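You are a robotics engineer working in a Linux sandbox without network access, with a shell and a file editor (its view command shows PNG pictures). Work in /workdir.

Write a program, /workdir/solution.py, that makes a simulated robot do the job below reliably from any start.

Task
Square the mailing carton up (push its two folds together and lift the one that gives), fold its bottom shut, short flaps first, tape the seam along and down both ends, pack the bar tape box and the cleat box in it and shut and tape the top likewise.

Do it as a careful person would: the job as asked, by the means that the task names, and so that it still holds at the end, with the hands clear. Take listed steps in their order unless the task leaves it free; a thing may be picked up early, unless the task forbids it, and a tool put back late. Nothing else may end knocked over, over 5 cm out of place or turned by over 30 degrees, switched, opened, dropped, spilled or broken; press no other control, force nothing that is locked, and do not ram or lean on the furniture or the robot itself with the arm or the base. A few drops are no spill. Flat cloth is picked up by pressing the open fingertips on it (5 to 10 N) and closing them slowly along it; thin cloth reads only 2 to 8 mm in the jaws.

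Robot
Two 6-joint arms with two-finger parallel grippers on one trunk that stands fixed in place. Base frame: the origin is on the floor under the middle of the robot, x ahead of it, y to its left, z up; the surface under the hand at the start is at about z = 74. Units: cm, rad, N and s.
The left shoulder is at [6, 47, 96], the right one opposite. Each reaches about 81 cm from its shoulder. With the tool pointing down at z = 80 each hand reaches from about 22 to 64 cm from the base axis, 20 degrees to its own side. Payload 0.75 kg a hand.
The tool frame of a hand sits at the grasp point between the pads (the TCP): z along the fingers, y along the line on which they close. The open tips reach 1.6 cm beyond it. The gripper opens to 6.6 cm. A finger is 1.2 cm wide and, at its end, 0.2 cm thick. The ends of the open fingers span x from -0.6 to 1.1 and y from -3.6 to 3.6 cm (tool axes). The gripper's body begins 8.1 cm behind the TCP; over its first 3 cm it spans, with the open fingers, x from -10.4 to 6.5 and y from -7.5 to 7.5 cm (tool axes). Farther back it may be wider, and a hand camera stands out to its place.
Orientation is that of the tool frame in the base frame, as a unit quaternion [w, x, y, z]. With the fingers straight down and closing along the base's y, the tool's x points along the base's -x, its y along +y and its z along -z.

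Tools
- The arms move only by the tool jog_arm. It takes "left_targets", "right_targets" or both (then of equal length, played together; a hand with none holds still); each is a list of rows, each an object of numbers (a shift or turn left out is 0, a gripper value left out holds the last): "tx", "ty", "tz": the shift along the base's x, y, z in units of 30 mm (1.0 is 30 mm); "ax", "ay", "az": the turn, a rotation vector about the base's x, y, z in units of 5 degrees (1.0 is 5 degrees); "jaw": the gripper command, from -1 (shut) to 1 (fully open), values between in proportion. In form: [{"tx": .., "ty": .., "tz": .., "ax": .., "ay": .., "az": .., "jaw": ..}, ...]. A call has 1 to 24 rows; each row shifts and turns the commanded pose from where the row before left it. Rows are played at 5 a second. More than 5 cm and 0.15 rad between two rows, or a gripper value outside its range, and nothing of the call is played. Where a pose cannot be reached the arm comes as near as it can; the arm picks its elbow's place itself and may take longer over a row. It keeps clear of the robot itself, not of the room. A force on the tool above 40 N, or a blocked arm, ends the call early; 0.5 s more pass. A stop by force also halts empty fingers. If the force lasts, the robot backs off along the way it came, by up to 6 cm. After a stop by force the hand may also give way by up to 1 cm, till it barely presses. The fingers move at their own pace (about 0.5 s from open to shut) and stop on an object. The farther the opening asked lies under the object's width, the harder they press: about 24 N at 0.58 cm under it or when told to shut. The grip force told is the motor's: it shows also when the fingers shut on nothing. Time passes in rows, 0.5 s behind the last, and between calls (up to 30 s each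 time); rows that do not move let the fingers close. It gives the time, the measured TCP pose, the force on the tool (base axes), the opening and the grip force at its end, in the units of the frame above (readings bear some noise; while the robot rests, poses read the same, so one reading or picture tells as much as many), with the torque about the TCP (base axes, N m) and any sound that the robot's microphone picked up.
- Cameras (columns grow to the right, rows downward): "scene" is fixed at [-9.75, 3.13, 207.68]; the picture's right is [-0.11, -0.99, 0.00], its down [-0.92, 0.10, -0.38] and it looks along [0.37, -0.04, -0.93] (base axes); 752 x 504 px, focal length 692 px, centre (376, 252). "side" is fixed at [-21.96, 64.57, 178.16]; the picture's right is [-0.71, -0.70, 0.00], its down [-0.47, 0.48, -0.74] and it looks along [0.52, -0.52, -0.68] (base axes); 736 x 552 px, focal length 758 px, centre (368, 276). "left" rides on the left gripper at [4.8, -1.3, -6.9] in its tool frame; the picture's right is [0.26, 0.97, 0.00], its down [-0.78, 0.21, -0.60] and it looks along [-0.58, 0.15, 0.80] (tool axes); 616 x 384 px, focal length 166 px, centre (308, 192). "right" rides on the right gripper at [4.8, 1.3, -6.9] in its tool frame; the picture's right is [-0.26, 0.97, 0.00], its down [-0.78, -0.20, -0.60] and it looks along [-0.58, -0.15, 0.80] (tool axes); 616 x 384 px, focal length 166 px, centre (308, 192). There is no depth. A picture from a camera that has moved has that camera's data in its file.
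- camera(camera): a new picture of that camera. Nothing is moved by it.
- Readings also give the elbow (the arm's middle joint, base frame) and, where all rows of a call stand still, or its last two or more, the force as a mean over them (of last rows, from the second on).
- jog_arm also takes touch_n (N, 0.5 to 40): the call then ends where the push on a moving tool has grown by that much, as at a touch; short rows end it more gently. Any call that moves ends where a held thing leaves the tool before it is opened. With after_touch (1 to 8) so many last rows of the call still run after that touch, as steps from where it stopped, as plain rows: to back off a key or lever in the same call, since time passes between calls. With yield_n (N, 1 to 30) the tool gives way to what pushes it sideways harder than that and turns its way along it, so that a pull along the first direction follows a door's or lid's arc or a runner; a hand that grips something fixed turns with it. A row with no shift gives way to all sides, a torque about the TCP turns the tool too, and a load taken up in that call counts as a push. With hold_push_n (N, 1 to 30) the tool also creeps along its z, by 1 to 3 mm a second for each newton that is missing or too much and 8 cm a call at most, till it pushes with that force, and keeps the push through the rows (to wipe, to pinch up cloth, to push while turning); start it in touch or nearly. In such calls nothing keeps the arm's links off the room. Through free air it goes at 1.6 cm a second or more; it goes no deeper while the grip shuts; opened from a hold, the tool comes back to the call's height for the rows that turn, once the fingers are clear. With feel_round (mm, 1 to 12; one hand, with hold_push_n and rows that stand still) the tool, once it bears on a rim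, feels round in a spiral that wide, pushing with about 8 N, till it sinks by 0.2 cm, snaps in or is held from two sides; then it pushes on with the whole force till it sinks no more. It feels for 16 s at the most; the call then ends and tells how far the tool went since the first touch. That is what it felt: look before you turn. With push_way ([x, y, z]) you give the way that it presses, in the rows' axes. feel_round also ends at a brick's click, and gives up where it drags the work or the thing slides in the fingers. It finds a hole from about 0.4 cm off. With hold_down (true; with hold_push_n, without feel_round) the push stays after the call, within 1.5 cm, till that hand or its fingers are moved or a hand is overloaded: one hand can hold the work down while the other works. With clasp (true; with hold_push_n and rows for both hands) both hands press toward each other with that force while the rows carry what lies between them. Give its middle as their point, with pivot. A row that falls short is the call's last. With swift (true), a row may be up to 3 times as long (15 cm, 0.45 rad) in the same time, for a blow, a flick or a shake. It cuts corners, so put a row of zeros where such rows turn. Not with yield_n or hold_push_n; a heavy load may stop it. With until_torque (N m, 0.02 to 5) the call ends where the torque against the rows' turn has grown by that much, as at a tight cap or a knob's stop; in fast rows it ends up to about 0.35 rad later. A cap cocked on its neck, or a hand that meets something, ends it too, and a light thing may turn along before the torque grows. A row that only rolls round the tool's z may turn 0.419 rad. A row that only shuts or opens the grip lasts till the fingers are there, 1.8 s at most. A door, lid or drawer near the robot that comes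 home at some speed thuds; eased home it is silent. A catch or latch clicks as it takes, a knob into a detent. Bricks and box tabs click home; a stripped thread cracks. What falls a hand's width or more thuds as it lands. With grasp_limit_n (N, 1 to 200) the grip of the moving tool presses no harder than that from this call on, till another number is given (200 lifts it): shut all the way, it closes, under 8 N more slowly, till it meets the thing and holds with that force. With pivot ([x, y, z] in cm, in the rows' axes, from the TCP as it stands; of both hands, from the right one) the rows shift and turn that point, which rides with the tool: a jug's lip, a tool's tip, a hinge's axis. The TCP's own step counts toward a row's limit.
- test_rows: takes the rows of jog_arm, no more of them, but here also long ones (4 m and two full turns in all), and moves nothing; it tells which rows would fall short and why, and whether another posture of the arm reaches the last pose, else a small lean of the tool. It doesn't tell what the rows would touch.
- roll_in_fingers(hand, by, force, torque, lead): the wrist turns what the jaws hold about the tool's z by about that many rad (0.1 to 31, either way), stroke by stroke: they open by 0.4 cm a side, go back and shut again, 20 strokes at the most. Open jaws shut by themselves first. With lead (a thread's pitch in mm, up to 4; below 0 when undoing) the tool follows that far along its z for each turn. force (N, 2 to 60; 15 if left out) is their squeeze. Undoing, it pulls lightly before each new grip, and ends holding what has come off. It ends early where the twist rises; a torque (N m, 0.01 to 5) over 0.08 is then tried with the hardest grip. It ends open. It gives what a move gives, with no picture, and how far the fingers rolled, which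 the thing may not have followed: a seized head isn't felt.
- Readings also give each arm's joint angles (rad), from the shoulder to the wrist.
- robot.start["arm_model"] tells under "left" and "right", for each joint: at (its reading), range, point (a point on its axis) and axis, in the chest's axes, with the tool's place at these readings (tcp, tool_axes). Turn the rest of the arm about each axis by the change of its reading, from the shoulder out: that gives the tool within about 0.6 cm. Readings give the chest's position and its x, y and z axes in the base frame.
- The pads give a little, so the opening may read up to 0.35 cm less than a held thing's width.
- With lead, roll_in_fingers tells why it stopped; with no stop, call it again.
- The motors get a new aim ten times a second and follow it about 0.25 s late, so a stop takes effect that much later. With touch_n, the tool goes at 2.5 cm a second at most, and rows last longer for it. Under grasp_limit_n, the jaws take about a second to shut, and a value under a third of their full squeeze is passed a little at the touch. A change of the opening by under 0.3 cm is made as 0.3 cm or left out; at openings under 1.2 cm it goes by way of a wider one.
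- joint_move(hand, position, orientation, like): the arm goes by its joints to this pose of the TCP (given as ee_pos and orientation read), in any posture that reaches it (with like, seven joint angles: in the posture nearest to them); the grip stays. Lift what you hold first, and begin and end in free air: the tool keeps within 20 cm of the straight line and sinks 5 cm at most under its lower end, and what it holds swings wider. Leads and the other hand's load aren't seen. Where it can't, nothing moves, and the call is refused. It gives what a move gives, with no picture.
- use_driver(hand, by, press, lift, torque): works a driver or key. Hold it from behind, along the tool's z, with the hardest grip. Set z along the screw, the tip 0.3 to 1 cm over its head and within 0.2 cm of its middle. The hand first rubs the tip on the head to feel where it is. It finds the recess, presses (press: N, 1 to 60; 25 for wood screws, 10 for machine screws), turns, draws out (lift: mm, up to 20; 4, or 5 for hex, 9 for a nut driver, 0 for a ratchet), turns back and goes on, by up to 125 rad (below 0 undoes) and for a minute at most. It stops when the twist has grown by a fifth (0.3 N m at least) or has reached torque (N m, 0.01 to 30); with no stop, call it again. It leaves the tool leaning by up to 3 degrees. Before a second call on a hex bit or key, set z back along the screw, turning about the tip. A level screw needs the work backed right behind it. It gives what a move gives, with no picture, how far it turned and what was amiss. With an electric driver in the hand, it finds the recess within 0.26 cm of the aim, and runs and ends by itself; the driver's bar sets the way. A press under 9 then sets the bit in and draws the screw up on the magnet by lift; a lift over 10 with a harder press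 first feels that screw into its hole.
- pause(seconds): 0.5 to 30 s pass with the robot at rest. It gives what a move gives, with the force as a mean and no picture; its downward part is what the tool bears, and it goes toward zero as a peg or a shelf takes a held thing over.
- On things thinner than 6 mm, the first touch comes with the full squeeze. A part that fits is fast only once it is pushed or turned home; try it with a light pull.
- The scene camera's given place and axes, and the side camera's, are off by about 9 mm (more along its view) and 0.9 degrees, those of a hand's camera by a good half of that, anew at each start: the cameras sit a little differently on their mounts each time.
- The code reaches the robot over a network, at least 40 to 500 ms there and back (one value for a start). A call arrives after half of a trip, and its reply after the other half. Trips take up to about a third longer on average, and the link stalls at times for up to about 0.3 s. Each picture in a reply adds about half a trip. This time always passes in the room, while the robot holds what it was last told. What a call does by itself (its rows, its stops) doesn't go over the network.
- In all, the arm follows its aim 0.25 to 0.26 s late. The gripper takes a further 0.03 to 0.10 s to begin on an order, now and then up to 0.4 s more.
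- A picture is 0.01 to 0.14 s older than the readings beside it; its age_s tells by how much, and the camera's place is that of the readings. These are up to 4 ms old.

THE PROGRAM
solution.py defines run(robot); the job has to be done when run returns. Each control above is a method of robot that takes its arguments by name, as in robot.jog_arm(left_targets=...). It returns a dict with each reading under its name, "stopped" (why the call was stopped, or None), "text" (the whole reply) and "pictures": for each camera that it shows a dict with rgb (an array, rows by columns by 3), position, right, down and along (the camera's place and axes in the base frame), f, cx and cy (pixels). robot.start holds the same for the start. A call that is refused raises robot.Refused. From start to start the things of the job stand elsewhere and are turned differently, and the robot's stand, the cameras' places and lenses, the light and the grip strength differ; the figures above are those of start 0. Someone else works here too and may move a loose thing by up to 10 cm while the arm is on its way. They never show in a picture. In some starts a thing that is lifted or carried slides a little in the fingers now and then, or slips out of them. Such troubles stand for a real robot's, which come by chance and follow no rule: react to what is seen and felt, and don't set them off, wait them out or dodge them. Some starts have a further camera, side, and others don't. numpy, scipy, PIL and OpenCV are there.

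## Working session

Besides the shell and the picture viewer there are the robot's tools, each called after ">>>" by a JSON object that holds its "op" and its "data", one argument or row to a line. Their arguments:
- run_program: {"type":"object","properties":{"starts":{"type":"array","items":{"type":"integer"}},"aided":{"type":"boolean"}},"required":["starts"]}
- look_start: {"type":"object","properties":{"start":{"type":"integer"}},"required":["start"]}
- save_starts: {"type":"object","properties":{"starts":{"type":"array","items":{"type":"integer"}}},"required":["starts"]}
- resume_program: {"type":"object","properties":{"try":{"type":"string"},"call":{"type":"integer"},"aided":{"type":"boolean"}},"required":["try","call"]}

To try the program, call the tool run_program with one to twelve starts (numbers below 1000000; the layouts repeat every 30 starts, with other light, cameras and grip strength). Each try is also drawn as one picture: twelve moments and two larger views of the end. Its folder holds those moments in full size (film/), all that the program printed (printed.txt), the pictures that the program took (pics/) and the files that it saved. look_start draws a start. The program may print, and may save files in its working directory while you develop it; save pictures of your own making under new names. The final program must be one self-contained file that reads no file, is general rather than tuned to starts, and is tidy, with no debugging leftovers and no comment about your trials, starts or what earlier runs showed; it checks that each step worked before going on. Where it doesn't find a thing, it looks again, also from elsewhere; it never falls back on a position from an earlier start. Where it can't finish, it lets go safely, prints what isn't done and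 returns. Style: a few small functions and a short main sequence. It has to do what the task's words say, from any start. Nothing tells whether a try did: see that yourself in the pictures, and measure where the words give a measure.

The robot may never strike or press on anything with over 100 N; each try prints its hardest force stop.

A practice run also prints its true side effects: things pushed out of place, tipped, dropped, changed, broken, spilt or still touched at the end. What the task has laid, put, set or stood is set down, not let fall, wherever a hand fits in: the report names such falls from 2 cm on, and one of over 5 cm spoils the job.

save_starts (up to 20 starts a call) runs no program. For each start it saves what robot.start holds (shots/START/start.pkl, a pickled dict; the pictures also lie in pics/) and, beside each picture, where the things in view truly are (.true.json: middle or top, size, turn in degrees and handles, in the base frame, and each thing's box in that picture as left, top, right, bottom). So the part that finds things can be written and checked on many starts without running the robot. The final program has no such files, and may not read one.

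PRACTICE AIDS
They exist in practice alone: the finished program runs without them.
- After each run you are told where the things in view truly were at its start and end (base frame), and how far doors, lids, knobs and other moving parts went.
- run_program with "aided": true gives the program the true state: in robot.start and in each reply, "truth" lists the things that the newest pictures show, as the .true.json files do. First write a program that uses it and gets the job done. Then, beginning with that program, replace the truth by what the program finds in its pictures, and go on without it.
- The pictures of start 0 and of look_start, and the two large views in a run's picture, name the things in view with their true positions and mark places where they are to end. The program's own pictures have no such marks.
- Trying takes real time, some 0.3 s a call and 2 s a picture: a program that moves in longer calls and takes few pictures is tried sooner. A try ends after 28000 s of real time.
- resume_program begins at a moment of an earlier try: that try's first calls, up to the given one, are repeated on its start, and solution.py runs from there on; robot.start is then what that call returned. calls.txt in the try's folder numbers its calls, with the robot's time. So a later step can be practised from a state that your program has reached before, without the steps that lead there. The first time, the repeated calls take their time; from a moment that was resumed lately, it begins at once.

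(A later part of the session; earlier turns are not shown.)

```bash
cd /workdir && cat src/a_base.py
```

```text
"""Squares a flat mailing carton up, tapes its bottom, packs two boxes and tapes its top.

Units are cm, N and degrees, in the robot's base frame. In a carton's own frame x runs
along the seam, y across it and z up from the table.
"""
from contextlib import suppress
from typing import NamedTuple

import cv2
import numpy as np
from scipy.optimize import least_squares
from scipy.spatial.transform import Rotation

TABLE = 74.0
LENGTH, WIDTH, DEPTH, BOARD = 20.0, 14.0, 10.1, 0.35
LONG_FLAP, SHORT_FLAP = 7.0, 6.6
FLAP_REACH = (12.2, 11.8)                   # from the middle of a long and a short wall to the ends of its flaps
OUTSIDE = (10.35, 7.3)                      # from the carton's middle to its outer faces
RIM = {"bottom": 17.15, "top": 10.35}       # height of the walls' upper edge with that end up
BOXES = {"bar tape box": (11.0, 5.2, 5.0), "cleat box": (9.5, 4.8, 3.0)}
GUN = "tape gun"
GUN_GRASP = (0.4, 0.0, 1.6, 24.0)           # as gun_in_hand takes it
ROLLER = np.array([14.15, -5.05, 0.0])      # in the gun's frame: x to the nose, z across it
HANDLE = np.array([-5.5, -1.73, 0.0])
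GUN_WEIGHT = 4.5
GUN_MIDDLE = 2.9                            # height of that frame while the gun lies
OPEN, SHUT, FINGERTIP = 6.6, 0.0, 1.6
SIDES = {"left": 1, "right": -1}
X, Y, Z = np.eye(3)


class Trouble(Exception):
    """A step did not go as it should."""


class Slipped(Trouble):
    """Something left the fingers."""


def require(condition, complaint):
    if not condition:
        raise Trouble(complaint)


# ---------------------------------------------------------------- geometry

def vec(*numbers):
    return np.array(numbers, float)


def sin(degrees):
    return np.sin(np.radians(degrees))


def cos(degrees):
    return np.cos(np.radians(degrees))


def wrap(angle, period=360):
    return (angle + period / 2) % period - period / 2


def exp(rotation_vector):
    return Rotation.from_rotvec(rotation_vector).as_matrix()


def log(rotation):
    return Rotation.from_matrix(rotation).as_rotvec()


def turn(axis, degrees):
    return exp(axis * np.radians(degrees))


def pointing(heading, tilt, roll=0):
    """Tool axes whose fingers lean from straight down by tilt towards the heading."""
    return turn(Z, heading) @ turn(Y, -tilt) @ np.diag([-1.0, 1.0, -1.0]) @ turn(Z, roll)


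class Spot(NamedTuple):
    """Where a thing stands on the table."""
    x: float
    y: float
    yaw: float

    def at(self, x=0.0, y=0.0, z=0.0):
        return vec(self.x, self.y, TABLE) + self.way(x, y, z)

    def way(self, x=0.0, y=0.0, z=0.0):
        return turn(Z, self.yaw) @ vec(x, y, z)

    def moved(self, x=0.0, y=0.0):
        return Spot(*self.at(x, y)[:2], self.yaw)

    def towards(self, other, share):
        return Spot(*(vec(*self) + share * (vec(*other) - vec(*self))))

    def near(self, other, distance, angle=180):
        return np.hypot(self.x - other.x, self.y - other.y) < distance and abs(wrap(self.yaw - other.yaw)) <= angle


class Aim(NamedTuple):
    """A tool pose, with the jaws' opening and the force that the hand is to put on the work."""
    p: np.ndarray
    R: np.ndarray
    jaws: float = None
    push: np.ndarray = np.zeros(3)

    def by(self, shift):
        return self._replace(p=self.p + shift)

    def twisted(self, twist):
        """The pose after a shift and a rotation vector, given as six numbers."""
        return Aim(self.p + twist[:3], exp(twist[3:]) @ self.R)


def tips(point, R, jaws=None, push=np.zeros(3), x=0.0, y=0.0):
    """The aim that brings the fingers' end, or a place x, y on it, to the point."""
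    return Aim(point - R @ vec(x, y, FINGERTIP), R, jaws, push)


# ---------------------------------------------------------------- moving

class Arm:
    """One arm's kinematics, and the lead that its soft, sticking joints need."""
    JOINTS = [0, 1, 3, 4, 5, 6]
    STIFFNESS = vec(68, 200, 300, 26, 75, 22) * 100      # N cm / rad
    STICTION = vec(4.5, 9.5, 6.5, 3, 1.5, 1.5) / 1000     # rad

    def __init__(self, model, chest):
        self.rest, self.limits, points, axes = (np.array(model[key], float)[self.JOINTS]
                                                for key in ("at", "range", "point", "axis"))
        self.points = points + chest
        self.axes = axes / np.linalg.norm(axes, axis=1, keepdims=True)
        self.tool = vec(*model["tcp"]) + chest
        self.tool_axes = Rotation.from_matrix(np.transpose(model["tool_axes"])).as_matrix()
        self.load = 0.0
        self.offsets = np.zeros(6)      # true joint angles less the read ones

    def read(self, reading, q):
        self.reading, self.q = reading, q + self.offsets
        self.jacobian = self.forward(self.q)[2]
        self.pose = reading.twisted(self.jacobian @ self.offsets)

    def forward(self, q):
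        """Tool position, tool axes and Jacobian at the joint angles q."""
        R, shift, points, axes = np.eye(3), np.zeros(3), [], []
        for point, axis, joint in zip(self.points, self.axes, exp(self.axes * (q - self.rest)[:, None])):
            points.append(R @ point + shift)
            axes.append(R @ axis)
            shift, R = shift + R @ (point - joint @ point), R @ joint
        p = R @ self.tool + shift
        return p, R @ self.tool_axes, np.vstack([np.cross(axes, p - points).T, np.transpose(axes)])

    def inverse(self, aim, q):
        """Joint angles for the aim, sought from q on, and how far they leave the tool off it."""
        weights = vec(1, 1, 1, 20, 20, 20)
        for _ in range(50):
            p, R, J = self.forward(q)
            error, J = weights * np.r_[aim.p - p, log(aim.R @ R.T)], weights[:, None] * J
            if np.linalg.norm(error) < 0.02:
                break
            step = np.linalg.solve(J.T @ J + np.eye(6), J.T @ error)
            q = np.clip(q + step * min(1, 0.3 / np.abs(step).max()), *self.limits.T)
        return q, np.linalg.norm(error)

    def posture(self, aim, q):
        """The joint angles for the aim with the wrist bent the usual way."""
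        found = []
        for wrist in [q[3:]] + [(twist, 1.2, roll) for twist in (-1, 1) for roll in (-2, 0, 2)]:
            goal, error = self.inverse(aim, np.r_[q[:3], wrist])
            if error < 0.1 and goal[4] > 0:
                if np.abs(goal - q).max() < 0.7:
                    return goal
                found.append(goal)
        require(found, "a place is out of the arm's reach")
        return min(found, key=lambda g: np.abs(g - q).sum())

    def stretch(self, aim):
        """The distance from the shoulder to the wrist at this aim."""
        return np.linalg.norm(aim.p - 20 * aim.R[:, 2] - self.points[1])

    def lead(self, aim, q, slip):
        """How far the command has to be ahead of the tool, as a shift and a rotation vector."""
        J = self.forward(q)[2]
        return J @ (self.STICTION * slip + J[:3].T @ (aim.push + self.load * Z) / self.STIFFNESS - self.offsets)

    def reset(self):
        """Takes note that the command has been set to the measured pose."""
        self.aim, self.command = self.pose, self.reading
        self.slip, self.bias = np.zeros(6), np.zeros(6)

    def anchor(self):
        """Makes the measured pose the aim, so that the next move makes up for what it is off."""
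        self.aim = self.aim._replace(p=self.pose.p, R=self.pose.R, jaws=None)
        gap = np.r_[self.command.p - self.aim.p, log(self.command.R @ self.aim.R.T)]
        self.bias = gap - self.lead(self.aim, self.q, self.slip)

    def rows(self, aims):
        """One row of jog_arm for each aim, each with the state that it leaves."""
        q, slip, last = self.inverse(self.aim, self.q)[0], self.slip, self.command
        for aim in aims:
            goal, error = self.inverse(aim, q)
            require(error < 1.5, "a way is out of the arm's reach")
            q, slip = goal, np.clip(slip + (goal - q) / 0.002, -1, 1)
            command = aim.twisted(self.lead(aim, q, slip) + self.bias)
            numbers = np.r_[(command.p - last.p) / 3, np.degrees(log(command.R @ last.R.T)) / 5]
            row = dict(zip(("tx", "ty", "tz", "ax", "ay", "az"), numbers.tolist()))
            if aim.jaws is not None:
                row["jaw"] = float(2 * aim.jaws / OPEN - 1)
            last = command
            yield row, (aim, command, slip)


def between(start, goal, share):
    return Aim(start.p + share * (goal.p - start.p), exp(share * log(goal.R @ start.R.T)) @ start.R,
               goal.jaws, start.push + share * (goal.push - start.push))


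def rows_needed(start, goal, step, swing):
    shift = np.linalg.norm(goal.p - start.p) / step + np.linalg.norm(goal.push - start.push) / 3
    return int(max(1, shift + 0.99, np.linalg.norm(log(goal.R @ start.R.T)) / np.radians(swing) + 0.99))


def listed(aims):
    return aims if isinstance(aims, list) else [aims]


class Rig:
    """Both arms, moved along straight lines between aims."""

    def __init__(self, robot):
        self.robot = robot
        chest = vec(*robot.start["chest position"])
        self.arms = {hand: Arm(robot.start["arm_model"][hand], chest) for hand in SIDES}
        self.left, self.right = self.arms["left"], self.arms["right"]
        self.read(robot.start)
        for arm in self.arms.values():
            arm.reset()

    def read(self, reply):
        for hand, arm in self.arms.items():
            w, x, y, z = reply[hand + "_orientation"]
            arm.read(Aim(vec(*reply[hand + "_ee_pos"]), Rotation.from_quat([x, y, z, w]).as_matrix()),
                     vec(*reply[hand + "_joint angles"])[Arm.JOINTS])
            arm.torque = vec(*reply[hand + "_wrist_torque"])
            arm.opening = reply[hand + "_grip_width"]

    def set_offsets(self, offsets):
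        for hand, arm in self.arms.items():
            measured, arm.offsets = arm.q - arm.offsets, offsets[hand]
            arm.read(arm.reading, measured)
            arm.anchor()

    def wait(self, seconds):
        self.read(self.robot.pause(seconds=seconds))

    def move(self, step=3.0, swing=6.0, rest=0, limit=None, **ways):
        """Takes the named hands through their aims together, by at most step and swing a row."""
        ways = {hand: [self.arms[hand].aim] + listed(aims) for hand, aims in ways.items()}
        paths = {hand: [] for hand in ways}
        for i in range(1, max(map(len, ways.values()))):
            legs = {hand: (way + way[-1:] * i)[i - 1:i + 1] for hand, way in ways.items()}
            count = max(rows_needed(*leg, step, swing) for leg in legs.values())
            for hand, leg in legs.items():
                paths[hand] += [between(*leg, (k + 1) / count) for k in range(count)]
        plans = {hand: list(self.arms[hand].rows(path + path[-1:] * rest)) for hand, path in paths.items()}
        options = {} if limit is None else {"grasp_limit_n": limit}
        while all(plans.values()):
            self.play({hand: plan[:24] for hand, plan in plans.items()}, options)
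            plans = {hand: plan[24:] for hand, plan in plans.items()}

    def play(self, plans, options):
        targets = {hand + "_targets": [row for row, _ in plan] for hand, plan in plans.items()}
        try:
            reply = self.robot.jog_arm(**targets, **options)
        except self.robot.Refused as refusal:
            raise Trouble(f"a move was refused: {refusal}")
        self.read(reply)
        for hand, plan in plans.items():
            arm = self.arms[hand]
            arm.aim, arm.command, arm.slip = plan[-1][1]
        if reply["stopped"]:
            for arm in self.arms.values():
                arm.reset()
            raise (Slipped if "left the tool" in reply["stopped"] else Trouble)(reply["stopped"])

    def fly(self, step=3.5, swing=6.5, **ways):
        """A move through free air, in which the wrists turn the way round that their joints allow."""
        paths = {hand: [] for hand in ways}
        for hand, aims in ways.items():
            arm = self.arms[hand]
            last, q = arm.aim, arm.q
            for aim in listed(aims):
                goal = arm.posture(aim, q)
                for share in (0.25, 0.5, 0.75):
                    point = between(last, aim, share)
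                    if np.abs(goal - q).max() > 0.7:
                        point = point._replace(R=arm.forward(q + share * (goal - q))[1])
                    paths[hand].append(point)
                paths[hand].append(aim)
                last, q = aim, goal
        self.move(step, swing, **paths)
        for hand in ways:
            self.arms[hand].anchor()

    def shift(self, hand, by, step=2.0):
        self.move(step, **{hand: self.arms[hand].aim.by(by)._replace(jaws=None, push=np.zeros(3))})

    def touch(self, hand, way, reach):
        """Feels forward in short steps till the tool lags behind its aim, and tells where it then is."""
        arm = self.arms[hand]
        self.shift(hand, 0.4 * way)
        arm.anchor()
        for _ in range(int(reach / 0.3)):
            self.shift(hand, 0.3 * way)
            if (arm.aim.p - arm.pose.p) @ way > 0.45:
                return arm.pose.p
        raise Trouble("the hand finds nothing where it feels")

    def grip(self, hand, jaws, limit=200):
        self.move(rest=4, limit=limit, **{hand: self.arms[hand].aim._replace(jaws=jaws)})
        return self.arms[hand].opening

    def stand_back(self, hands=tuple(SIDES)):
        """Takes the hands up and aside, out of the scene camera's view of the work."""
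        ways = {}
        for hand in hands:
            aim, side = self.arms[hand].aim, SIDES[hand]
            ways[hand] = [Aim(aim.p + vec(0, 3 * side, np.clip(102 - aim.p[2], 0, 14)), aim.R),
                          Aim(vec(30, 40 * side, 103), pointing(-25 * side, 10))]
        self.fly(**ways)
```

```bash
cd /workdir && cat src/b_eye.py
```

```text
# ---------------------------------------------------------------- shapes: lists of (material, corners of a convex part)

def block(xs, ys, zs):
    return np.array([(x, y, z) for x in xs for y in ys for z in zs], float)


def drum(x, y, radius, zs):
    return np.array([(x + radius * cos(a), y + radius * sin(a), z) for a in range(0, 360, 12) for z in zs])


def placed(shape, axes, origin):
    return [(material, corners @ axes.T + origin) for material, corners in shape]


def at_spot(shape, x, y, yaw):
    return placed(shape, turn(Z, yaw), vec(x, y, TABLE))


def box_shape(name):
    """A coloured band and a printed label share the top and the long sides; the ends are coloured."""
    length, width, height = BOXES[name]
    xs, ys, label = (-length / 2, length / 2), (-width / 2, width / 2), 0.43
    shape = [(name, block(xs, (width * (label - 0.5), width / 2), [height])),
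             ("print", block(xs, (-width / 2, width * (label - 0.5)), [height]))]
    for x, y in zip(xs, ys):
        shape += [(name, block([x], ys, (0, height))), (name, block(xs, [y], (label * height, height))),
                  ("print", block(xs, [y], (0, label * height)))]
    return shape


GUN_SHAPE = [(GUN, drum(3.5, 0.9, 3.75, [2.5])), (GUN, block((-15.35, -2.4), (-2.8, -0.66), (-1.5, 1.5))),
             ("tape", drum(3.5, 0.9, 5.3, (-2.4, 2.4)))]
GUN_HEAD = [("tape", np.vstack([drum(3.5, 0.9, 5.8, (-3, 3)), drum(*ROLLER[:2], 2, (-3, 3))]))]
SHAPES = {GUN: placed(GUN_SHAPE, np.eye(3), GUN_MIDDLE * Z), **{name: box_shape(name) for name in BOXES}}


def gun_in_hand(x, y, z, angle):
    """The gun's axes and origin in the tool's frame, with its handle at x, y, z and swung by the angle."""
    axes = np.column_stack([vec(sin(angle), 0, cos(angle)), -Y, vec(cos(angle), 0, -sin(angle))])
    return axes, vec(x, y, z) - axes @ HANDLE


def lying_shape(angle):
    """The carton on its front wall, with the short walls raised by the angle and all flaps straight out."""
    shape, corner = [], vec(-LENGTH / 2, 0, BOARD)
    for slope, length, reach in zip((0, angle, 180, 180 + angle), (LENGTH, WIDTH) * 2, FLAP_REACH * 2):
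        axes = turn(Y, -slope)
        shape += placed([("card", block((inset, length - inset), (-depth, depth), (-BOARD, 0)))
                         for inset, depth in ((-0.08, DEPTH / 2), (0.3, reach))], axes, corner)
        corner = corner + length * axes[:, 0]
    return shape


FLAT_SHAPE = placed(lying_shape(2), np.eye(3), -WIDTH / 2 * X)


def standing_shape(end, flaps, skew=0.0, *leans):
    """The standing carton; its upper flaps are all "open", "long" ones only, these "bent" in, or "shut"."""
    xs, ys, rim = (-OUTSIDE[0], OUTSIDE[0]), (-OUTSIDE[1], OUTSIDE[1]), RIM[end]
    parts = [block(xs, ys, (0, rim + 0.2))]
    if flaps != "shut":
        parts += [block((-9.7, 9.7), [0], (0, LONG_FLAP)) @ turn(X, np.sign(y) * abs(lean)).T + (0, y, rim)
                  for y, lean in zip(ys, leans or (0, 0))]
    if flaps == "open":
        parts += [block([x], (-6.7, 6.7), (rim, rim + SHORT_FLAP)) for x in xs]
    return placed([("card", part) for part in parts], np.column_stack([X, vec(sin(skew), cos(skew), 0), Z]), 0)


# ---------------------------------------------------------------- seeing

def ramp(value, low, high):
    return np.clip((value - low) / (high - low), 0, 1)


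def blur(image, pixels):
    return cv2.GaussianBlur(image, (0, 0), pixels)


def without_letters(image, pixels=5):
    return cv2.morphologyEx(image, cv2.MORPH_CLOSE, np.ones((pixels, pixels)))


def search(score, guess, spread):
    """The parameters within the spread of the guess that score best, by the cross-entropy method."""
    random, guess, size = np.random.default_rng(0), vec(*guess), len(guess)

    def ranked(steps):
        steps = np.clip(steps, -1, 1)
        values = np.array([score(*(guess + step * spread)) - 3 * step @ step for step in steps])
        return steps[np.argsort(-values)], values.max()

    found = []
    for scale, count in ((0.2, 100), (1, 400), (1, 400)):
        mean = ranked(scale * random.uniform(-1, 1, (count, size)))[0][0]
        scatter = np.eye(size) * 400 ** (-2 / size)
        for _ in range(6 + 3 * size):
            steps, value = ranked(random.multivariate_normal(mean, scatter, 40))
            scatter = 0.4 * scatter + 0.6 * (steps[:8] - mean).T @ (steps[:8] - mean) / 8
            mean = steps[:8].mean(axis=0)
        found.append((value, tuple(guess + mean * spread)))
    return max(found)[1]


class View:
    """A picture, as maps of how much each pixel speaks for each material."""

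    def __init__(self, picture, arm, errors, front):
        self.f, self.centre = picture["f"], vec(picture["cx"], picture["cy"]) - 0.5
        self.given = vec(*picture["position"]), np.array([picture[key] for key in ("right", "down", "along")])
        self.hand = (arm.reading.p, arm.jacobian) if arm else (np.zeros(3), np.zeros((6, 6)))
        self.correct(errors)
        self.rgb = picture["rgb"].astype(np.float32)
        levels = np.log(blur(self.rgb, 0.7) + 6)
        levels -= self.table_colour(levels)
        self.light = light = levels.max(axis=2)
        self.redness = red = levels[..., 0] - levels[..., 1]
        self.yellowness = yellow = levels[..., 1] - levels[..., 2]
        neutral = ramp(red + yellow, 0.36, 0.2) * ramp(yellow, -0.14, -0.08) * ramp(red, -0.15, -0.08)
        self.pale = pale = neutral * ramp(light, -0.85, -0.6)
        card, table = ramp(red + yellow, 0.2, 0.36) * ramp(light, -2.0, -1.6), self.over_table(front)
        self.card = card * table
        reddish = ramp(red - yellow, 0.15, 0.3) * ramp(red, 0.16, 0.3) * ramp(light, -1.2, -0.8)
        tape = ramp(yellow, 0.45, 0.65) * ramp(red, 0.1, 0.2) * (1 - reddish)
        matt = ramp(red - yellow, 0.1, 0.05) * ramp(light, -1.3, -0.9)      # glare turns tape and hub pink
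        glaring = ramp(red, 0.11, 0.19) * ramp(abs(red - yellow), 0.18, 0.09) * ramp(light, -0.5, -0.3)
        orange = ramp(red, 0.28, 0.42) * ramp(yellow, 0.12, 0.28) * ramp(light, -0.9, -0.5)
        orange = without_letters(np.maximum(orange, glaring) * table)
        green = without_letters(ramp(red, -0.06, -0.15) * ramp(yellow, -0.02, 0.06))
        paper = without_letters(light, 7)
        ink = (paper - light) * ramp(paper, -0.9, -0.6) * (1 - orange) * (1 - green)
        self.evidence = {"card": self.card * (0.15 + 0.85 * ramp(blur(pale, 5), 0.02, 0.1)) - pale,
                         GUN: reddish - 0.5 * matt,
                         "tape": tape - 0.5 * (reddish + (1 - tape) * matt),
                         "cleat box": orange - 0.4 * (1 - orange) * pale,
                         "bar tape box": green - 0.4 * (1 - green) * (pale + card),
                         "print": 0.8 * ramp(blur(ink, 3), 0.015, 0.07) * (1 - self.card) - 0.6 * (orange + green)}

    def correct(self, errors):
        """Sets the camera off its given place by the errors of its mount (shift, turn) and of its arm's joints."""
        (position, axes), (tool, jacobian) = self.given, self.hand
        shift, spin = np.split(jacobian @ errors[6:], 2)
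        self.position = tool + shift + exp(spin) @ (position + errors[:3] @ axes - tool)
        self.axes = exp(-errors[3:6]) @ axes @ exp(-spin)

    def over_table(self, front):
        """Where the picture does not show the floor in front of the table, which is as brown as card."""
        rows, columns = np.indices(self.light.shape)
        rays = np.dstack([columns - self.centre[0], rows - self.centre[1], np.full_like(self.light, self.f)]) @ self.axes
        return (self.position[0] - front - 1) * -rays[..., 2] + (self.position[2] - TABLE) * rays[..., 0] > 0

    def table_colour(self, levels):
        """The colour of the bare table: of all that lies on it or hides it, it has the most blue."""
        colours = self.sample(levels, block(range(32, 56), range(-62, 34), [TABLE]))[0]
        require(len(colours) > 20, "the table is not in the picture")
        return np.median(colours[colours[:, 2] >= np.percentile(colours[:, 2], 85)], axis=0)

    def project(self, points):
        rays = (points - self.position) @ self.axes.T
        return self.centre + self.f * rays[..., :2] / np.maximum(rays[..., 2:], 0.5)

    def sample(self, image, points):
        """The image's values at those of the points that are in the picture, and these points."""
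        pixels = np.rint(self.project(points)).astype(int)
        seen = ((pixels >= 0) & (pixels < image.shape[1::-1])).all(axis=1)
        return image[pixels[seen, 1], pixels[seen, 0]], points[seen]

    def patch(self, image, spot, xs, ys, zs):
        """The image's median over a rectangle that is given in a spot's frame."""
        values = self.sample(image, spot.at() + block(*(np.linspace(min(k), max(k), 7) for k in (xs, ys, zs)))
                             @ turn(Z, spot.yaw).T)[0]
        require(len(values), "a place is not in the picture")
        return np.median(values)

    def labels(self, shape):
        """The part of the picture that a shape lies in, and there the number of the part seen, from 1."""
        outlines = [np.clip(self.project(corners), -2000, 2000) for _, corners in shape]
        low = np.clip(np.vstack(outlines).min(axis=0), 0, np.subtract(self.light.shape[::-1], 1)).astype(int)
        high = np.clip(np.vstack(outlines).max(axis=0) + 2, low + 1, self.light.shape[::-1]).astype(int)
        labels = np.zeros((high - low)[::-1], np.uint8)
        for i in np.argsort([-np.linalg.norm(corners.mean(axis=0) - self.position) for _, corners in shape]):
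            hull = cv2.convexHull(np.rint(8 * (outlines[i] - low)).astype(np.int32))
            cv2.fillConvexPoly(labels, hull, int(i) + 1, shift=3)
        return np.s_[low[1]:high[1], low[0]:high[0]], labels

    def agreement(self, shape):
        """The evidence for a shape, summed over its pixels."""
        window, labels = self.labels(shape)
        return sum(self.evidence[material][window][labels == i + 1].sum() for i, (material, _) in enumerate(shape))

    def mean_agreement(self, shape):
        return self.agreement(shape) / max(np.count_nonzero(self.labels(shape)[1]), 500)

    def ignore(self, shape):
        window, labels = self.labels(shape)
        for evidence in self.evidence.values():
            evidence[window][labels > 0] = 0

    def card_edges(self):
        """Where card meets the bare table, to a fraction of a pixel."""
        blue, square = blur(self.rgb[..., 2], 0.5), np.ones((5, 5))
        high, low = cv2.dilate(blue, square), cv2.erode(blue, square)
        near = (cv2.dilate(self.pale, square) > 0.9) & (cv2.dilate(self.card, np.ones((7, 7))) > 0.9)
        level, found = blue - (high + low) / 2, []
        for step in ((1, 0), (0, 1)):
            onward = np.roll(level, np.negative(step), (1, 0))
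            crossing = near & (low < 0.7 * high) & (level * onward < 0) & (abs(level - onward) > 0.2 * (high - low))
            share = level[crossing] / (level - onward)[crossing]
            found.append(np.argwhere(crossing)[:, ::-1] + np.outer(share, step))
        return np.vstack(found)

    def outside(self, shape, pixels):
        """How far the pixels lie outside the shape's outline."""
        distances = []
        for _, corners in shape:
            hull = cv2.convexHull(self.project(corners).astype(np.float32), returnPoints=False)[:, 0]
            hull = self.project(corners[hull])
            normals = (np.roll(hull, -1, axis=0) - hull)[:, ::-1] * (1, -1)
            normals /= np.linalg.norm(normals, axis=1, keepdims=True) + 1e-9
            distances.append((pixels @ normals.T - (hull * normals).sum(axis=1)).max(axis=1))
        return np.min(distances, axis=0)

    def support(self, shape):
        """The share of the shape's outline along which card meets the bare table."""
        outline = 3.9 * np.sqrt(np.count_nonzero(self.labels(shape)[1]))
        return np.count_nonzero(np.abs(self.outside(shape, self.card_edges())) < 2) / max(outline, 200)


class Eye:
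    """Finds things in new pictures. A search that finds nothing gives None."""
    CAMERAS = ("scene", "left", "right")
    HAND_SCATTER = np.r_[[0.35] * 3, np.radians([0.35, 0.35, 0.35, 1, 0.3, 0.3, 2.2, 1.5, 1.5])]
    SCENE_SCATTER = np.r_[0.6, 0.6, 1.2, np.radians([0.7] * 9)]

    def __init__(self, robot, arms):
        self.robot, self.arms = robot, arms
        self.errors = {camera: np.zeros(12) for camera in self.CAMERAS}
        self.front = 15.0       # the x of the table's front edge
        self.last_seen = {}

    def look(self, camera="scene"):
        picture = self.robot.camera(camera=camera)["pictures"][camera]
        return View(picture, self.arms.get(camera), self.errors[camera], self.front)

    def calibrate(self, views, flat):
        """Finds the errors of cameras and joints with which all views show the flat carton at one spot."""
        scatter = np.r_[self.SCENE_SCATTER, self.HAND_SCATTER, self.HAND_SCATTER, 3, 3, 5]
        edges, values = [view.card_edges() for _, view in views], np.zeros(len(scatter))

        def gaps(values, edges):
            errors = dict(zip(self.CAMERAS, np.split((values * scatter)[:-3], 3)))
            carton = at_spot(FLAT_SHAPE, *(flat + (values * scatter)[-3:]))
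            for (camera, view), pixels in zip(views, edges):
                view.correct(errors[camera])
                yield view.outside(carton, pixels) + 0.2

        def misfit(values, edges, tolerance):
            ratio = np.concatenate(list(gaps(values, edges))) / tolerance
            return np.r_[0.4 * np.sign(ratio) * np.sqrt(np.log1p(ratio ** 2)), values]

        for tolerance in (12, 6, 3, 1.5, 0.8, 0.6):
            near = [pixels[np.abs(gap) < 3 * tolerance + 1] for pixels, gap in zip(edges, gaps(values, edges))]
            near = [pixels[::1 + len(pixels) // 200] for pixels in near]
            values = least_squares(misfit, values, max_nfev=5, args=(near, tolerance)).x
        shares = [np.sum(np.abs(gap) < 1) / (np.sum(np.abs(gap) < 4) + 20) for gap in gaps(values, edges)]
        self.debug = np.round(shares, 2), (values * scatter)[-3:]
        require(np.percentile(shares, 20) > 0.5, "the cameras do not agree on the carton")
        self.errors = dict(zip(self.CAMERAS, np.split((values * scatter)[:-3], 3)))

    def find_front(self):
        view, xs = self.look(), np.arange(10, 40, 0.5)
        bare = vec(*(np.mean(np.r_[0, view.sample(view.pale, block([x], range(-45, 30), [TABLE]))[0]]) for x in xs))
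        self.front = xs[np.argmax(np.minimum.accumulate(bare[::-1])[::-1] > 0.5 * bare[-10:].min())]

    def thing(self, camera, name, guess, reach):
        """The spot of a box or the gun within reach of the guess."""
        view, shape, steps = self.look(camera), SHAPES[name], np.arange(-reach, reach + 1)
        if name != GUN:
            view.ignore(at_spot(placed(GUN_HEAD, np.eye(3), GUN_MIDDLE * Z), *self.last_seen[GUN]))
        carton, spot = self.last_seen["carton"]
        if carton[0][1][:, 2].max() > 10:
            view.ignore(at_spot(carton, *spot))
        points = guess.at(z=4) + block(steps, steps, [0])
        colour, points = view.sample(blur(view.evidence[name], 4), points[np.abs(points[:, 0] - 42) < 20])
        starts, spread = [guess[:2]], (min(reach, 8), min(reach, 8), 90)
        for point in points[np.argsort(-colour)][:np.count_nonzero(colour > 0.25)]:
            if len(starts) < 4 and np.linalg.norm(starts - point[:2], axis=1).min() > 8:
                starts.append(point[:2])
        spots = [search(lambda *spot: view.agreement(at_spot(shape, *spot)), (*start, guess.yaw + half_turn), spread)
                 for start in starts for half_turn in (0, 180)]
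        x, y, yaw = max(spots, key=lambda spot: view.agreement(at_spot(shape, *spot)))
        spot = Spot(x, y, wrap(yaw))
        self.debug = view, at_spot(shape, *spot), view.mean_agreement(at_spot(shape, *spot))
        if view.mean_agreement(at_spot(shape, *spot)) > 0.35:
            self.last_seen[name] = spot
            return spot

    def held_gun(self):
        """The gun's axes and origin in the right tool's frame."""
        view, hand = self.look("right"), self.arms["right"].pose

        def shape(*grasp):
            return placed(placed(GUN_SHAPE, *gun_in_hand(*grasp)), hand.R, hand.p)

        grasp = search(lambda *grasp: view.agreement(shape(*grasp)), GUN_GRASP, (2.5, 0.4, 3, 20))
        self.debug = view, shape(*grasp), view.mean_agreement(shape(*grasp)), grasp
        require(view.mean_agreement(shape(*grasp)) > 0.2, "the gun does not sit right in the hand")
        return gun_in_hand(*grasp)

    def carton(self, views, shape, guesses, spread, support):
        """The parameters of the carton's shape: its spot, then those that the shape takes."""
        def carton(x, y, yaw, *more):
            return at_spot(shape(*more), x, y, yaw)

        def score(*values):
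            return sum(view.agreement(carton(*values)) for view in views)

        for _ in range(3):
            values = max((search(score, guess, spread) for guess in guesses), key=lambda values: score(*values))
            if np.all(np.abs(np.subtract(values, guesses[0]))[:3] < 0.6 * vec(*spread[:3])):
                break
            guesses = [(*values[:3], *guess[3:]) for guess in guesses]
        self.debug = views[0], carton(*values), max(view.support(carton(*values)) for view in views), values
        if max(view.support(carton(*values)) for view in views) >= support:
            self.last_seen["carton"] = shape(*values[3:]), Spot(*values[:3])
            return Spot(*values[:3]), *values[3:]

    def flat(self, camera, guess, reach=14):
        """The middle of the flat carton; the slits between its upper flaps tell which way round it lies."""
        view = self.look(camera)
        found = self.carton([view], lambda: FLAT_SHAPE, [guess], (reach, reach, 90), 0.5)
        if found:
            slits = [min(view.patch(view.light, found[0], [x + dx], (y, y + 4), [1.1])
                         for dx in np.arange(-1, 1.1, 0.15) for y in (-10.5, 6.5)) for x in (-3, 3)]
            self.debug += (slits,)
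            return found[0]._replace(yaw=wrap(found[0].yaw + 90 + 180 * (slits[1] < slits[0] - 0.15)) - 90)

    def lying(self, camera, guess):
        """The spot of the carton's lowest wall and the angle of its short walls."""
        return self.carton([self.look(camera)], lambda angle: lying_shape(max(angle, 2)),
                           [(*guess, angle) for angle in (5, 40, 75)], (14, 14, 35, 20), 0.5)

    def standing(self, camera, guess, end, flaps):
        give = {"open": [25] * (end == "bottom"), "bent": [0, 90, 90]}.get(flaps, [])
        found = self.carton([self.look(camera)], lambda *more: standing_shape(end, flaps, *more),
                            [(*guess, *np.zeros(len(give)))], (14, 14, 45, *give), 0.3)
        return found and found[0]

    def under_gun(self, guess, end, gun):
        """The shut carton's spot, which has changed little, while the gun hides a part of it."""
        views, hand = [self.look("scene"), self.look("right")], self.arms["right"].pose
        for view in views:
            view.ignore(placed(placed(GUN_HEAD, *gun), hand.R, hand.p))
        return self.carton(views, lambda: standing_shape(end, "shut"), [guess], (3, 3, 8), 0)[0]

    def unmoved(self):
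        """Whether the carton fits the scene picture about as well where it was last seen as anywhere near."""
        view, (shape, spot) = self.look(), self.last_seen["carton"]
        best = Spot(*search(lambda *spot: view.agreement(at_spot(shape, *spot)), spot, (12, 12, 25)))
        self.debug = view, at_spot(shape, *best), view.support(at_spot(shape, *best)), view.support(at_spot(shape, *spot)), np.subtract(best, spot)
        return best.near(spot, 1.5, 5) or view.support(at_spot(shape, *best)) < view.support(at_spot(shape, *spot)) + 0.15

    def covered(self, carton, end):
        """Level flaps catch the light, while the inside that open ones leave bare is dark."""
        view = self.look()
        lights = [max(view.patch(view.light, carton, (4.5 * side, 8 * side), (y, y + 3), [RIM[end]]) for y in (-6, -1.5, 3))
                  for side in (-1, 1)]
        self.debug = lights
        return min(lights) > -0.85

    def taped(self, camera, carton, places):
        """Whether the seam's line is more richly coloured than the card beside it at all places (xs, zs)."""
        view = self.look(camera)
        gains = [view.patch(view.yellowness, carton, xs, (-1, 1), zs)
                 - max(view.patch(view.yellowness, carton, xs, ys, zs) for ys in ((-6, -4.5), (4.5, 6))) for xs, zs in places]
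        self.debug = gains
        return min(gains) > 0.12

    def packed(self, name, carton):
        """Whether the left hand sees the box's colour inside the carton."""
        view = self.look("left")
        inside = carton.at() + block(np.arange(-9, 9, 0.5), np.arange(-6, 6, 0.5), [3]) @ turn(Z, carton.yaw).T
        red = view.sample(view.redness, inside)[0]
        self.debug = np.percentile(red, (2, 5, 10, 50, 90, 95, 98)), len(red)
        return np.count_nonzero(red > 0.5 if name == "cleat box" else red < -0.15) > 15
```

```bash
cd /workdir && sed -n 296,315p src/c_job.py; cat dev/tp; cat dev/prep; cat dev/final; cat dev/sum; ls | head -30; ls -d tries/* 2>/dev/null | tail -10
```

```text
        heading = np.interp(lying.x, (42, 44.5), (34, 24))
        R, point = pointing(heading, 90, -90), lying.at(3, -10.7, WIDTH + 0.4)
        self.approach(right=[Aim(vec(28, -22, 100), pointing(heading, 55, -90), OPEN), Aim(point - 4.5 * R[:, 2], R)])
        rig.move(1.5, right=Aim(point, R))
        require(rig.grip("right", SHUT) > 0.1, "the flap is not in the hand")
        goal = Spot(40, min(lying.y, -7.5), lying.yaw)
        edge, middle = lying.at(0, DEPTH / 2 + LONG_FLAP), lying.at(z=WIDTH / 2 + 0.2)
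        path = []
        for angle in range(10, 91, 10):
            tip = turn(lying.way(-1), angle)
            centre = lying.towards(goal, angle / 90).at(z=(tip @ (middle - edge))[2] + np.interp(angle, (40, 90), (0.6, 2)))
            path.append(Aim(centre + tip @ (point - middle), tip @ R))
        rig.move(2.0, right=path)
        rig.shift("right", -2 * Z, 0.7)
        rig.grip("right", 3.3)
        rig.shift("right", 4.5 * Z - 3 * Y)
        rig.stand_back(["right"])
        self.carton, self.end, self.flaps = goal._replace(yaw=goal.yaw + 180), "bottom", "open"
        self.locate()

#!/usr/bin/env python3
"montage of the tape checks of runs: tp RUN..."
import sys,glob,cv2,numpy as np,os,re
rows=[]
for a in sys.argv[1:]:
  for d in sorted(glob.glob(f'/workdir/runs/{a}*')):
    fs=sorted(glob.glob(d+'/*_taped_right.png'))
    if fs: sc=sorted(glob.glob(d+'/*_taped_scene.png'))
    else:
        al=sorted(glob.glob(d+'/pics/*.png')+glob.glob(d+'/pics/*.jpg')); n=lambda f:int(os.path.basename(f)[:3]); cam=lambda f:os.path.basename(f)[4:-4]
        print(d,len(al))
        sc=[f for f in al if cam(f)=='scene']; fs=[]
        for i in range(len(al)-3):
            if [cam(f) for f in al[i:i+4]]==['scene','scene','right','right'] and n(al[i+1])-n(al[i])==1 and n(al[i+3])-n(al[i+2])>=3 and n(al[i+2])-n(al[i+1])<=4: fs+=al[i+2:i+4]
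    row=[]
    for k in range(0,len(fs)-1,2):
        s=[f for f in sc if os.path.basename(f)<os.path.basename(fs[k])][-1]
        row+=[cv2.resize(cv2.imread(s),(330,220),interpolation=cv2.INTER_AREA)]+[cv2.resize(cv2.imread(f)[:300,140:440],(220,220),interpolation=cv2.INTER_AREA) for f in fs[k:k+2]]
    for k in range(0,len(row),6):
        r=np.hstack(row[k:k+6]); r=np.pad(r,((0,0),(0,1540-r.shape[1]),(0,0))); cv2.putText(r,os.path.basename(d),(3,14),0,.5,(0,255,255),1); rows.append(r)
cv2.imwrite('/workdir/m.png',np.vstack(rows))
#!/usr/bin/env python3
"prep [from=TRY:step] [to=step] [watch=a,b] [eye=truth|both|real] [x=...]: sets up the dev solution.py"
import sys,json,os,glob,pickle
os.system('/workdir/dev/build'); cfg=dict(a.split('=',1) for a in sys.argv[1:])
if 'from' in cfg:
    t,s=cfg['from'].split(':'); f=glob.glob(f'/workdir/runs/{t}*/ck_{s}.pkl')[0]; cfg['from']=f; cfg['step']=s
    print('resume',f.split('/')[-2],'call',int(open(f[:-4]+'.n').read()))
open('/workdir/solution.py','w').write(f"import sys; sys.path.insert(0,'/workdir/dev')\nimport wrap\ndef run(robot): wrap.run(robot,{cfg!r})\n")
os.system('cp /workdir/dev/core.py /workdir/hist/core_%03d.py'%(int(sorted(os.listdir('/workdir/runs'))[-1][:3])+1))
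#!/bin/bash
cd /workdir && dev/build && grep -v '^ *self\.debug' dev/core.py > solution.py && python3 -c "import ast;ast.parse(open('solution.py').read())" && ! grep -n 'debug\|truth' solution.py; wc -l solution.py; awk 'length>125{print FILENAME": "FNR": "length}' solution.py; cp solution.py hist/final_$(date +%d_%H%M).py
#!/usr/bin/env python3
"compact log: sum [-a] RUN...; without -a only the lines that deserve a look"
import sys,re,glob
for a in [a for a in sys.argv[1:] if a[0]!='-']:
  for f in sorted(glob.glob(f'/workdir/runs/{a}*/log.txt')):
    print('#####',f.split('/')[-2]); out=''
    for l in open(f):
        l=l.rstrip(); w=l.split(); keep='-a' in sys.argv
        if l.startswith('=='): out+=f'\n{w[1]}@{w[2]}:'; continue
        if len(w)>1 and w[0].isdigit():
            e=re.search(r' e\(([^)]*)\)',l); q=re.search(r' q(-?[\d.]+)',l); m=w[1]
            if e: e=[float(x) for x in e.group(1).split(',')]; keep|=max(abs(e[0]),abs(e[1]))>0.95 or abs(e[2])>(4 if m!='held_gun' else 1)
            if q: keep|=float(q.group(1))<(0.35 if m=='thing' else 0.42)
            keep|='NONE' in l or 'False' in l and m!='covered' or m in('calibrate','lying')
            if m=='lying' and 'NONE' not in l: l=' '.join([w[0],'ly',w[2],w[3],w[5]]+[w[4]]*(max(map(abs,e[:2]))>.95))
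            if m=='calibrate': l=' '.join(['cal',w[2]])
            if not keep:
                if m=='taped': out+=' tp'+min(w[3].split(','),key=float)
                elif m=='covered': out+=' cov'+w[3]
                elif m=='seam_shut': v=[float(x) for x in w[3].split(',')]; out+=' seam%.2f'%(max(v)-min(v))
                elif m=='flat': out+=' fl'+w[3]
                elif m=='standing': t=' '.join(w[5:7]); out+='' if out.endswith(t) else ' '+t
                elif m=='held_gun': out+=' b'+w[3].split(',')[-1][:-3]
                continue
        out+=' | '+l.strip()[:150]
    print(out.strip())
cal
dev
f.png
hist
m.png
m2.png
mont.py
pics
runs
shots
solution.py
src
start0
summ.py
z.py
```

```bash
cd /workdir && ls runs | tail -12; ls runs/111_start46 | head -20; ls runs/111_start46/pics | wc -l; ls runs/111_start46/pics | tail -60 | tr '\n' ' '; cat dev/wrap.py
```

```text
109_start9
110_start1
110_start2
110_start5
111_start46
111_start48
111_start60
112_start60
113_start60
114_start60
115_start60
116_start60
calls.txt
film
film.png
pics
printed.txt
solution.py
216
322_scene.json 322_scene.png 324_left.json 324_left.png 326_left.json 326_left.png 331_scene.json 331_scene.png 338_left.json 338_left.png 340_scene.json 340_scene.png 342_scene.json 342_scene.png 349_scene.json 349_scene.png 350_scene.json 350_scene.png 351_scene.json 351_scene.png 353_scene.json 353_scene.png 361_scene.json 361_scene.png 363_scene.json 363_scene.png 369_scene.json 369_scene.png 372_right.json 372_right.png 374_right.json 374_right.png 384_right.json 384_right.png 385_scene.json 385_scene.png 386_right.json 386_right.png 403_right.json 403_right.png 404_scene.json 404_scene.png 405_right.json 405_right.png 412_right.json 412_right.png 413_scene.json 413_scene.png 414_right.json 414_right.png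 434_right.json 434_right.png 438_scene.json 438_scene.png 439_scene.json 439_scene.png 441_right.json 441_right.png 445_right.json 445_right.png "development wrapper: logging, checkpoints, comparison with the truth"
import sys,pickle,traceback,os,cv2,numpy as np,core,time
from core import *
np.set_printoptions(precision=2,suppress=True,linewidth=220,floatmode='maxprec')
A=np.array
NAMES='survey clear square stand short1 tape1 gun1 over cleat bar short2 tape2 gun2'.split()
class Proxy:
    def __init__(s,rb): s.rb=rb; s.start=rb.start; s.Refused=rb.Refused; s.n=0; s.truth={}; s.last=rb.start; s.note(rb.start); s.fresh=set(); s.tag='x'
    def note(s,r):
        s.fresh=set()
        for t in r.get('truth') or []: s.truth[t['name']]=t; s.fresh.add(t['name'])
    def call(s,f,**k):
        r=getattr(s.rb,f)(**k); s.n+=1; s.note(r)
        if f!='camera': s.last=r
        else:
            d=dict(r['pictures'][k['camera']]); name='%03d_%s_%s'%(s.n,s.tag,k['camera']); cv2.imwrite(name+'.png',d.pop('rgb')[...,::-1]); j=s.job
            pickle.dump(dict(cam=d,name=k['camera'],truth={k:s.truth[k] for k in s.fresh},all=dict(s.truth),errors=j.eye.errors,eye=dict(front=j.eye.front),seen=dict(j.eye.last_seen),args=getattr(s,'args',()),carton=j.carton,end=j.end,flaps=j.flaps,
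                readings={h:(a.reading.p,a.reading.R,a.q-a.offsets) for h,a in j.rig.arms.items()}),open(name+'.pk','wb'))
        for k in r:
            if 'out of reach' in k: print('  SHORT',s.n,k[:5],r[k][:90])
        if r.get('stopped'): print('  STOP',s.n,r['stopped'][:100])
        if r.get('sound'): print('  SOUND',s.n,r['sound'])
        return r
    def jog_arm(s,**k): return s.call('jog_arm',**k)
    def pause(s,**k): return s.call('pause',**k)
    def camera(s,**k): return s.call('camera',**k)
    def T(s,n): return s.truth.get(n) or s.truth.get('mailing carton '+n) or s.truth.get('red '+n)
def flaps(P,e): return ','.join('%.0f'%P.T(f'{w} {e} flap')['now'] if f'mailing carton {w} {e} flap' in P.fresh else '?' for w in('left','right','front','back'))
def wall(P): return next((abs(k-P.T(w+' wall')['now']) for w,k in(('left',0),('right',0),('back',180)) if f'mailing carton {w} wall' in P.fresh),-1)
def state(P):
    c=P.T('mailing carton'); return f"box {c['centre']} yaw {c['yaw']:.0f} tilt {c['tilt']} wall {wall(P)} b:{flaps(P,'bottom')} t:{flaps(P,'top')}" if c else ''
def gun_frame(P,R):
    g=P.T('red tape gun'); c=A(g['centre']); d=c-g['handles'][0]; d/=np.linalg.norm(d); n=np.cross(d,-R[:,1]); n/=np.linalg.norm(n); e=np.cross(n,d); a=np.arctan2(1.73,9.37)
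    G=np.column_stack([d*np.cos(a)-e*np.sin(a),d*np.sin(a)+e*np.cos(a),n]); return c+G@ROLLER,G
def spot(P,n): t=P.T(n); return Spot(*t['centre'][:2],t['yaw'])
def stands(P,yaw):
    c=(A(P.T('mailing carton')['centre'])+P.T('back wall')['centre'])/2 if {'mailing carton','mailing carton back wall'}<=P.fresh else P.T('inside')['top']
    return Spot(c[0],c[1],yaw+wrap(P.T('inside')['yaw']-yaw,180))
def f1(v): return '('+','.join('%.1f'%x for x in v)+')'
def f2(v): return ','.join('%.2f'%x for x in np.ravel(v))
def cmp(v,t,p=360): return f1(v)+' e'+f1((v[0]-t[0],v[1]-t[1],wrap(v[2]-t[2],p))) if v else 'NONE true'+f1(t)
def report(P,job,m,a,v):
    d=getattr(job.eye,'debug',None)
    if m=='thing': return a[0][0]+' '+a[1][:3]+' q%.2f '%d[2]+(cmp(v,spot(P,a[1])) if P.T(a[1]) else f1(v) if v else 'NONE')
    if m=='flat': return 'q%.2f '%d[2]+cmp(v,spot(P,'mailing carton').moved(7))
    if m=='lying': return 'q%.2f '%d[2]+cmp(v and v[0],spot(P,'mailing carton'))+' a%.0f/%.0f'%(d[3][3],wall(P))
    if m in('standing','under_gun'): return 'q%.2f '%d[2]+cmp(v,stands(P,job.carton.yaw))+' w%.0f '%wall(P)+flaps(P,job.end)
    if m=='held_gun':
        h=job.rig.right.pose; t='q%.2f '%d[2]+f1(d[3])
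        return t+(' e'+f1(h.p+h.R@(v[1]+v[0]@ROLLER)-gun_frame(P,h.R)[0]) if 'red tape gun' in P.fresh else '')
    if m=='unmoved': return f'{v} {f2(d[2:4])} {f1(d[4])}'
    if m=='calibrate': return f2(d[0])+' flat'+f1(d[1])+' '+' '.join(f1(np.degrees(job.eye.errors[h][6:])) for h in SIDES)
    if m=='packed': return f'{v} {f2(d[0])} {d[1]} '+' '.join(f"{P.T(n)['centre']} {P.T(n)['tilt']}" for n in BOXES if n in P.fresh)
    if m=='find_front': return job.eye.front
    return f'{v} {f2(d)}'
def spy(P,job,m):
    real=getattr(Eye,m)
    def f(s,*a):
        P.tag,P.args=m,(a if m!='calibrate' else ()); v=None
        try: v=real(s,*a); return v
        finally:
            P.tag='x'
            try: print('  ',P.n,m,report(P,job,m,a,v))
            except Exception as e: print('  ',P.n,m,v,repr(e)[:40])
    setattr(Eye,m,f)
def run(robot,cfg):
    sys.stdout=open('log.txt','w',buffering=1); P=Proxy(robot); job=P.job=Job(P); t0=time.time()
    if 'from' in cfg:
        ck=pickle.load(open(cfg['from'],'rb')); P.n=ck['n']; P.truth=ck['truth']; job.__dict__.update(ck['job']); job.eye.__dict__.update(ck['eye'])
        if 'call' in cfg: P.n=int(cfg['call']); job.rig.set_offsets({h:job.eye.errors[h][6:] for h in SIDES}); [a.reset() for a in job.rig.arms.values()]
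        else:
            for h,a in job.rig.arms.items(): a.__dict__.update(ck['arms'][h])
        cfg['step']=cfg.get('at',cfg['step'])
    for m in 'thing flat lying standing under_gun held_gun unmoved calibrate packed find_front covered taped'.split(): spy(P,job,m)
    watch=cfg.get('watch','').split(','); move=Rig.move; cur=['x']
    def logged(s,*a,**k):
        try: move(s,*a,**k)
        finally:
            fr=[f for f in traceback.extract_stack() if f.filename.endswith('core.py') and f.name not in('fly','shift','grip','move','stand_back','roll','run','<lambda>','touch','approach')]
            w=cur[0] in watch or any(f.name in watch for f in fr); r=P.last; t=''
            for h in SIDES:
                if h in k:
                    m=s.arms[h]; t+=f" {h[0].upper()} {np.round(m.pose.p,1)} d{np.round(m.pose.p-m.aim.p,1)} F{np.round(r[h+'_force'])} T{m.torque} w{m.opening}"
            line=f"#{P.n} {fr[-1].name if fr else ''}:{fr[-1].lineno if fr else ''}{t}"; open('moves.txt','a').write(line+'\n')
            if w and not any(f.name in('fly','stand_back') for f in traceback.extract_stack()):
                P.tag='w'; P.camera(camera=cfg.get('cam','scene')); print(line)
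                if job.held and job.held[0]=='right' and 'right' in k and 'red tape gun' in P.fresh:
                    p,G=gun_frame(P,s.right.pose.R); c=stands(P,job.carton.yaw); C=turn(Z,c.yaw+180); x=C.T@G[:,0]; t=s.right.pose.R.T@G[:,0]
                    print('      roller',np.round(C.T@(p-c.at(z=RIM[job.end]+.25)),1),'u %.0f lean %.0f beta %.0f'%(180-np.degrees(np.arctan2(x[0],-x[2])),np.degrees(np.arcsin(x[1])),np.degrees(np.arctan2(t[0],t[2]))),f1(c))
                else: print('     ',state(P),*([(P.T(n)['centre'],P.T(n)['yaw'],P.T(n)['tilt']) for n in BOXES if n in P.fresh] if cur[0] in('cleat','bar','short2') else []))
    def split(s,*a,**k):
        hs=[h for h in SIDES if h in k]; fr=[f.name for f in traceback.extract_stack()]
        if all(isinstance(k[h],list) for h in hs) and set(fr)&set(cfg.get('split','').split(',')) and 'fly' not in fr:
            for i in range(max(len(k[h]) for h in hs)): logged(s,*a,**{**k,**{h:k[h][min(i,len(k[h])-1)] for h in hs}})
        else: logged(s,*a,**k)
    Rig.move=split
    go='from' not in cfg
    def traced(step):
        def f():
            try: step()
            except Trouble as e:
                print('  TROUBLE',P.n,[(f.name,f.lineno) for f in traceback.extract_tb(e.__traceback__)[1:] if f.filename.endswith('core.py')][:4]); P.tag='trouble'; P.camera(camera='scene'); raise
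        return f
    try:
        if "x" in cfg: exec(cfg["x"],globals(),dict(job=job,P=P,rig=job.rig))
        for name,(_,step) in zip(NAMES,steps(job)):
            go=go or name==cfg['step']
            if not go: continue
            cur[0]=name
            pickle.dump(dict(n=P.n,truth=P.truth,job={k:v for k,v in job.__dict__.items() if k not in('rig','eye')},eye={k:v for k,v in job.eye.__dict__.items() if k not in('robot','arms','debug')},arms={h:dict(a.__dict__) for h,a in job.rig.arms.items()}),open(f'ck_{name}.pkl','wb')); open(f'ck_{name}.n','w').write(str(P.n))
            if name==cfg.get('to'): break
            print('==',name,P.n,'t',P.last.get('time_s'),'real %.0f'%(time.time()-t0))
            if not attempt(job,name,traced(step),int(cfg.get('tries',2))): print('GIVE UP'); break
    except Exception: traceback.print_exc(file=sys.stdout)
    print('end',P.n,'real %.0f'%(time.time()-t0))
```

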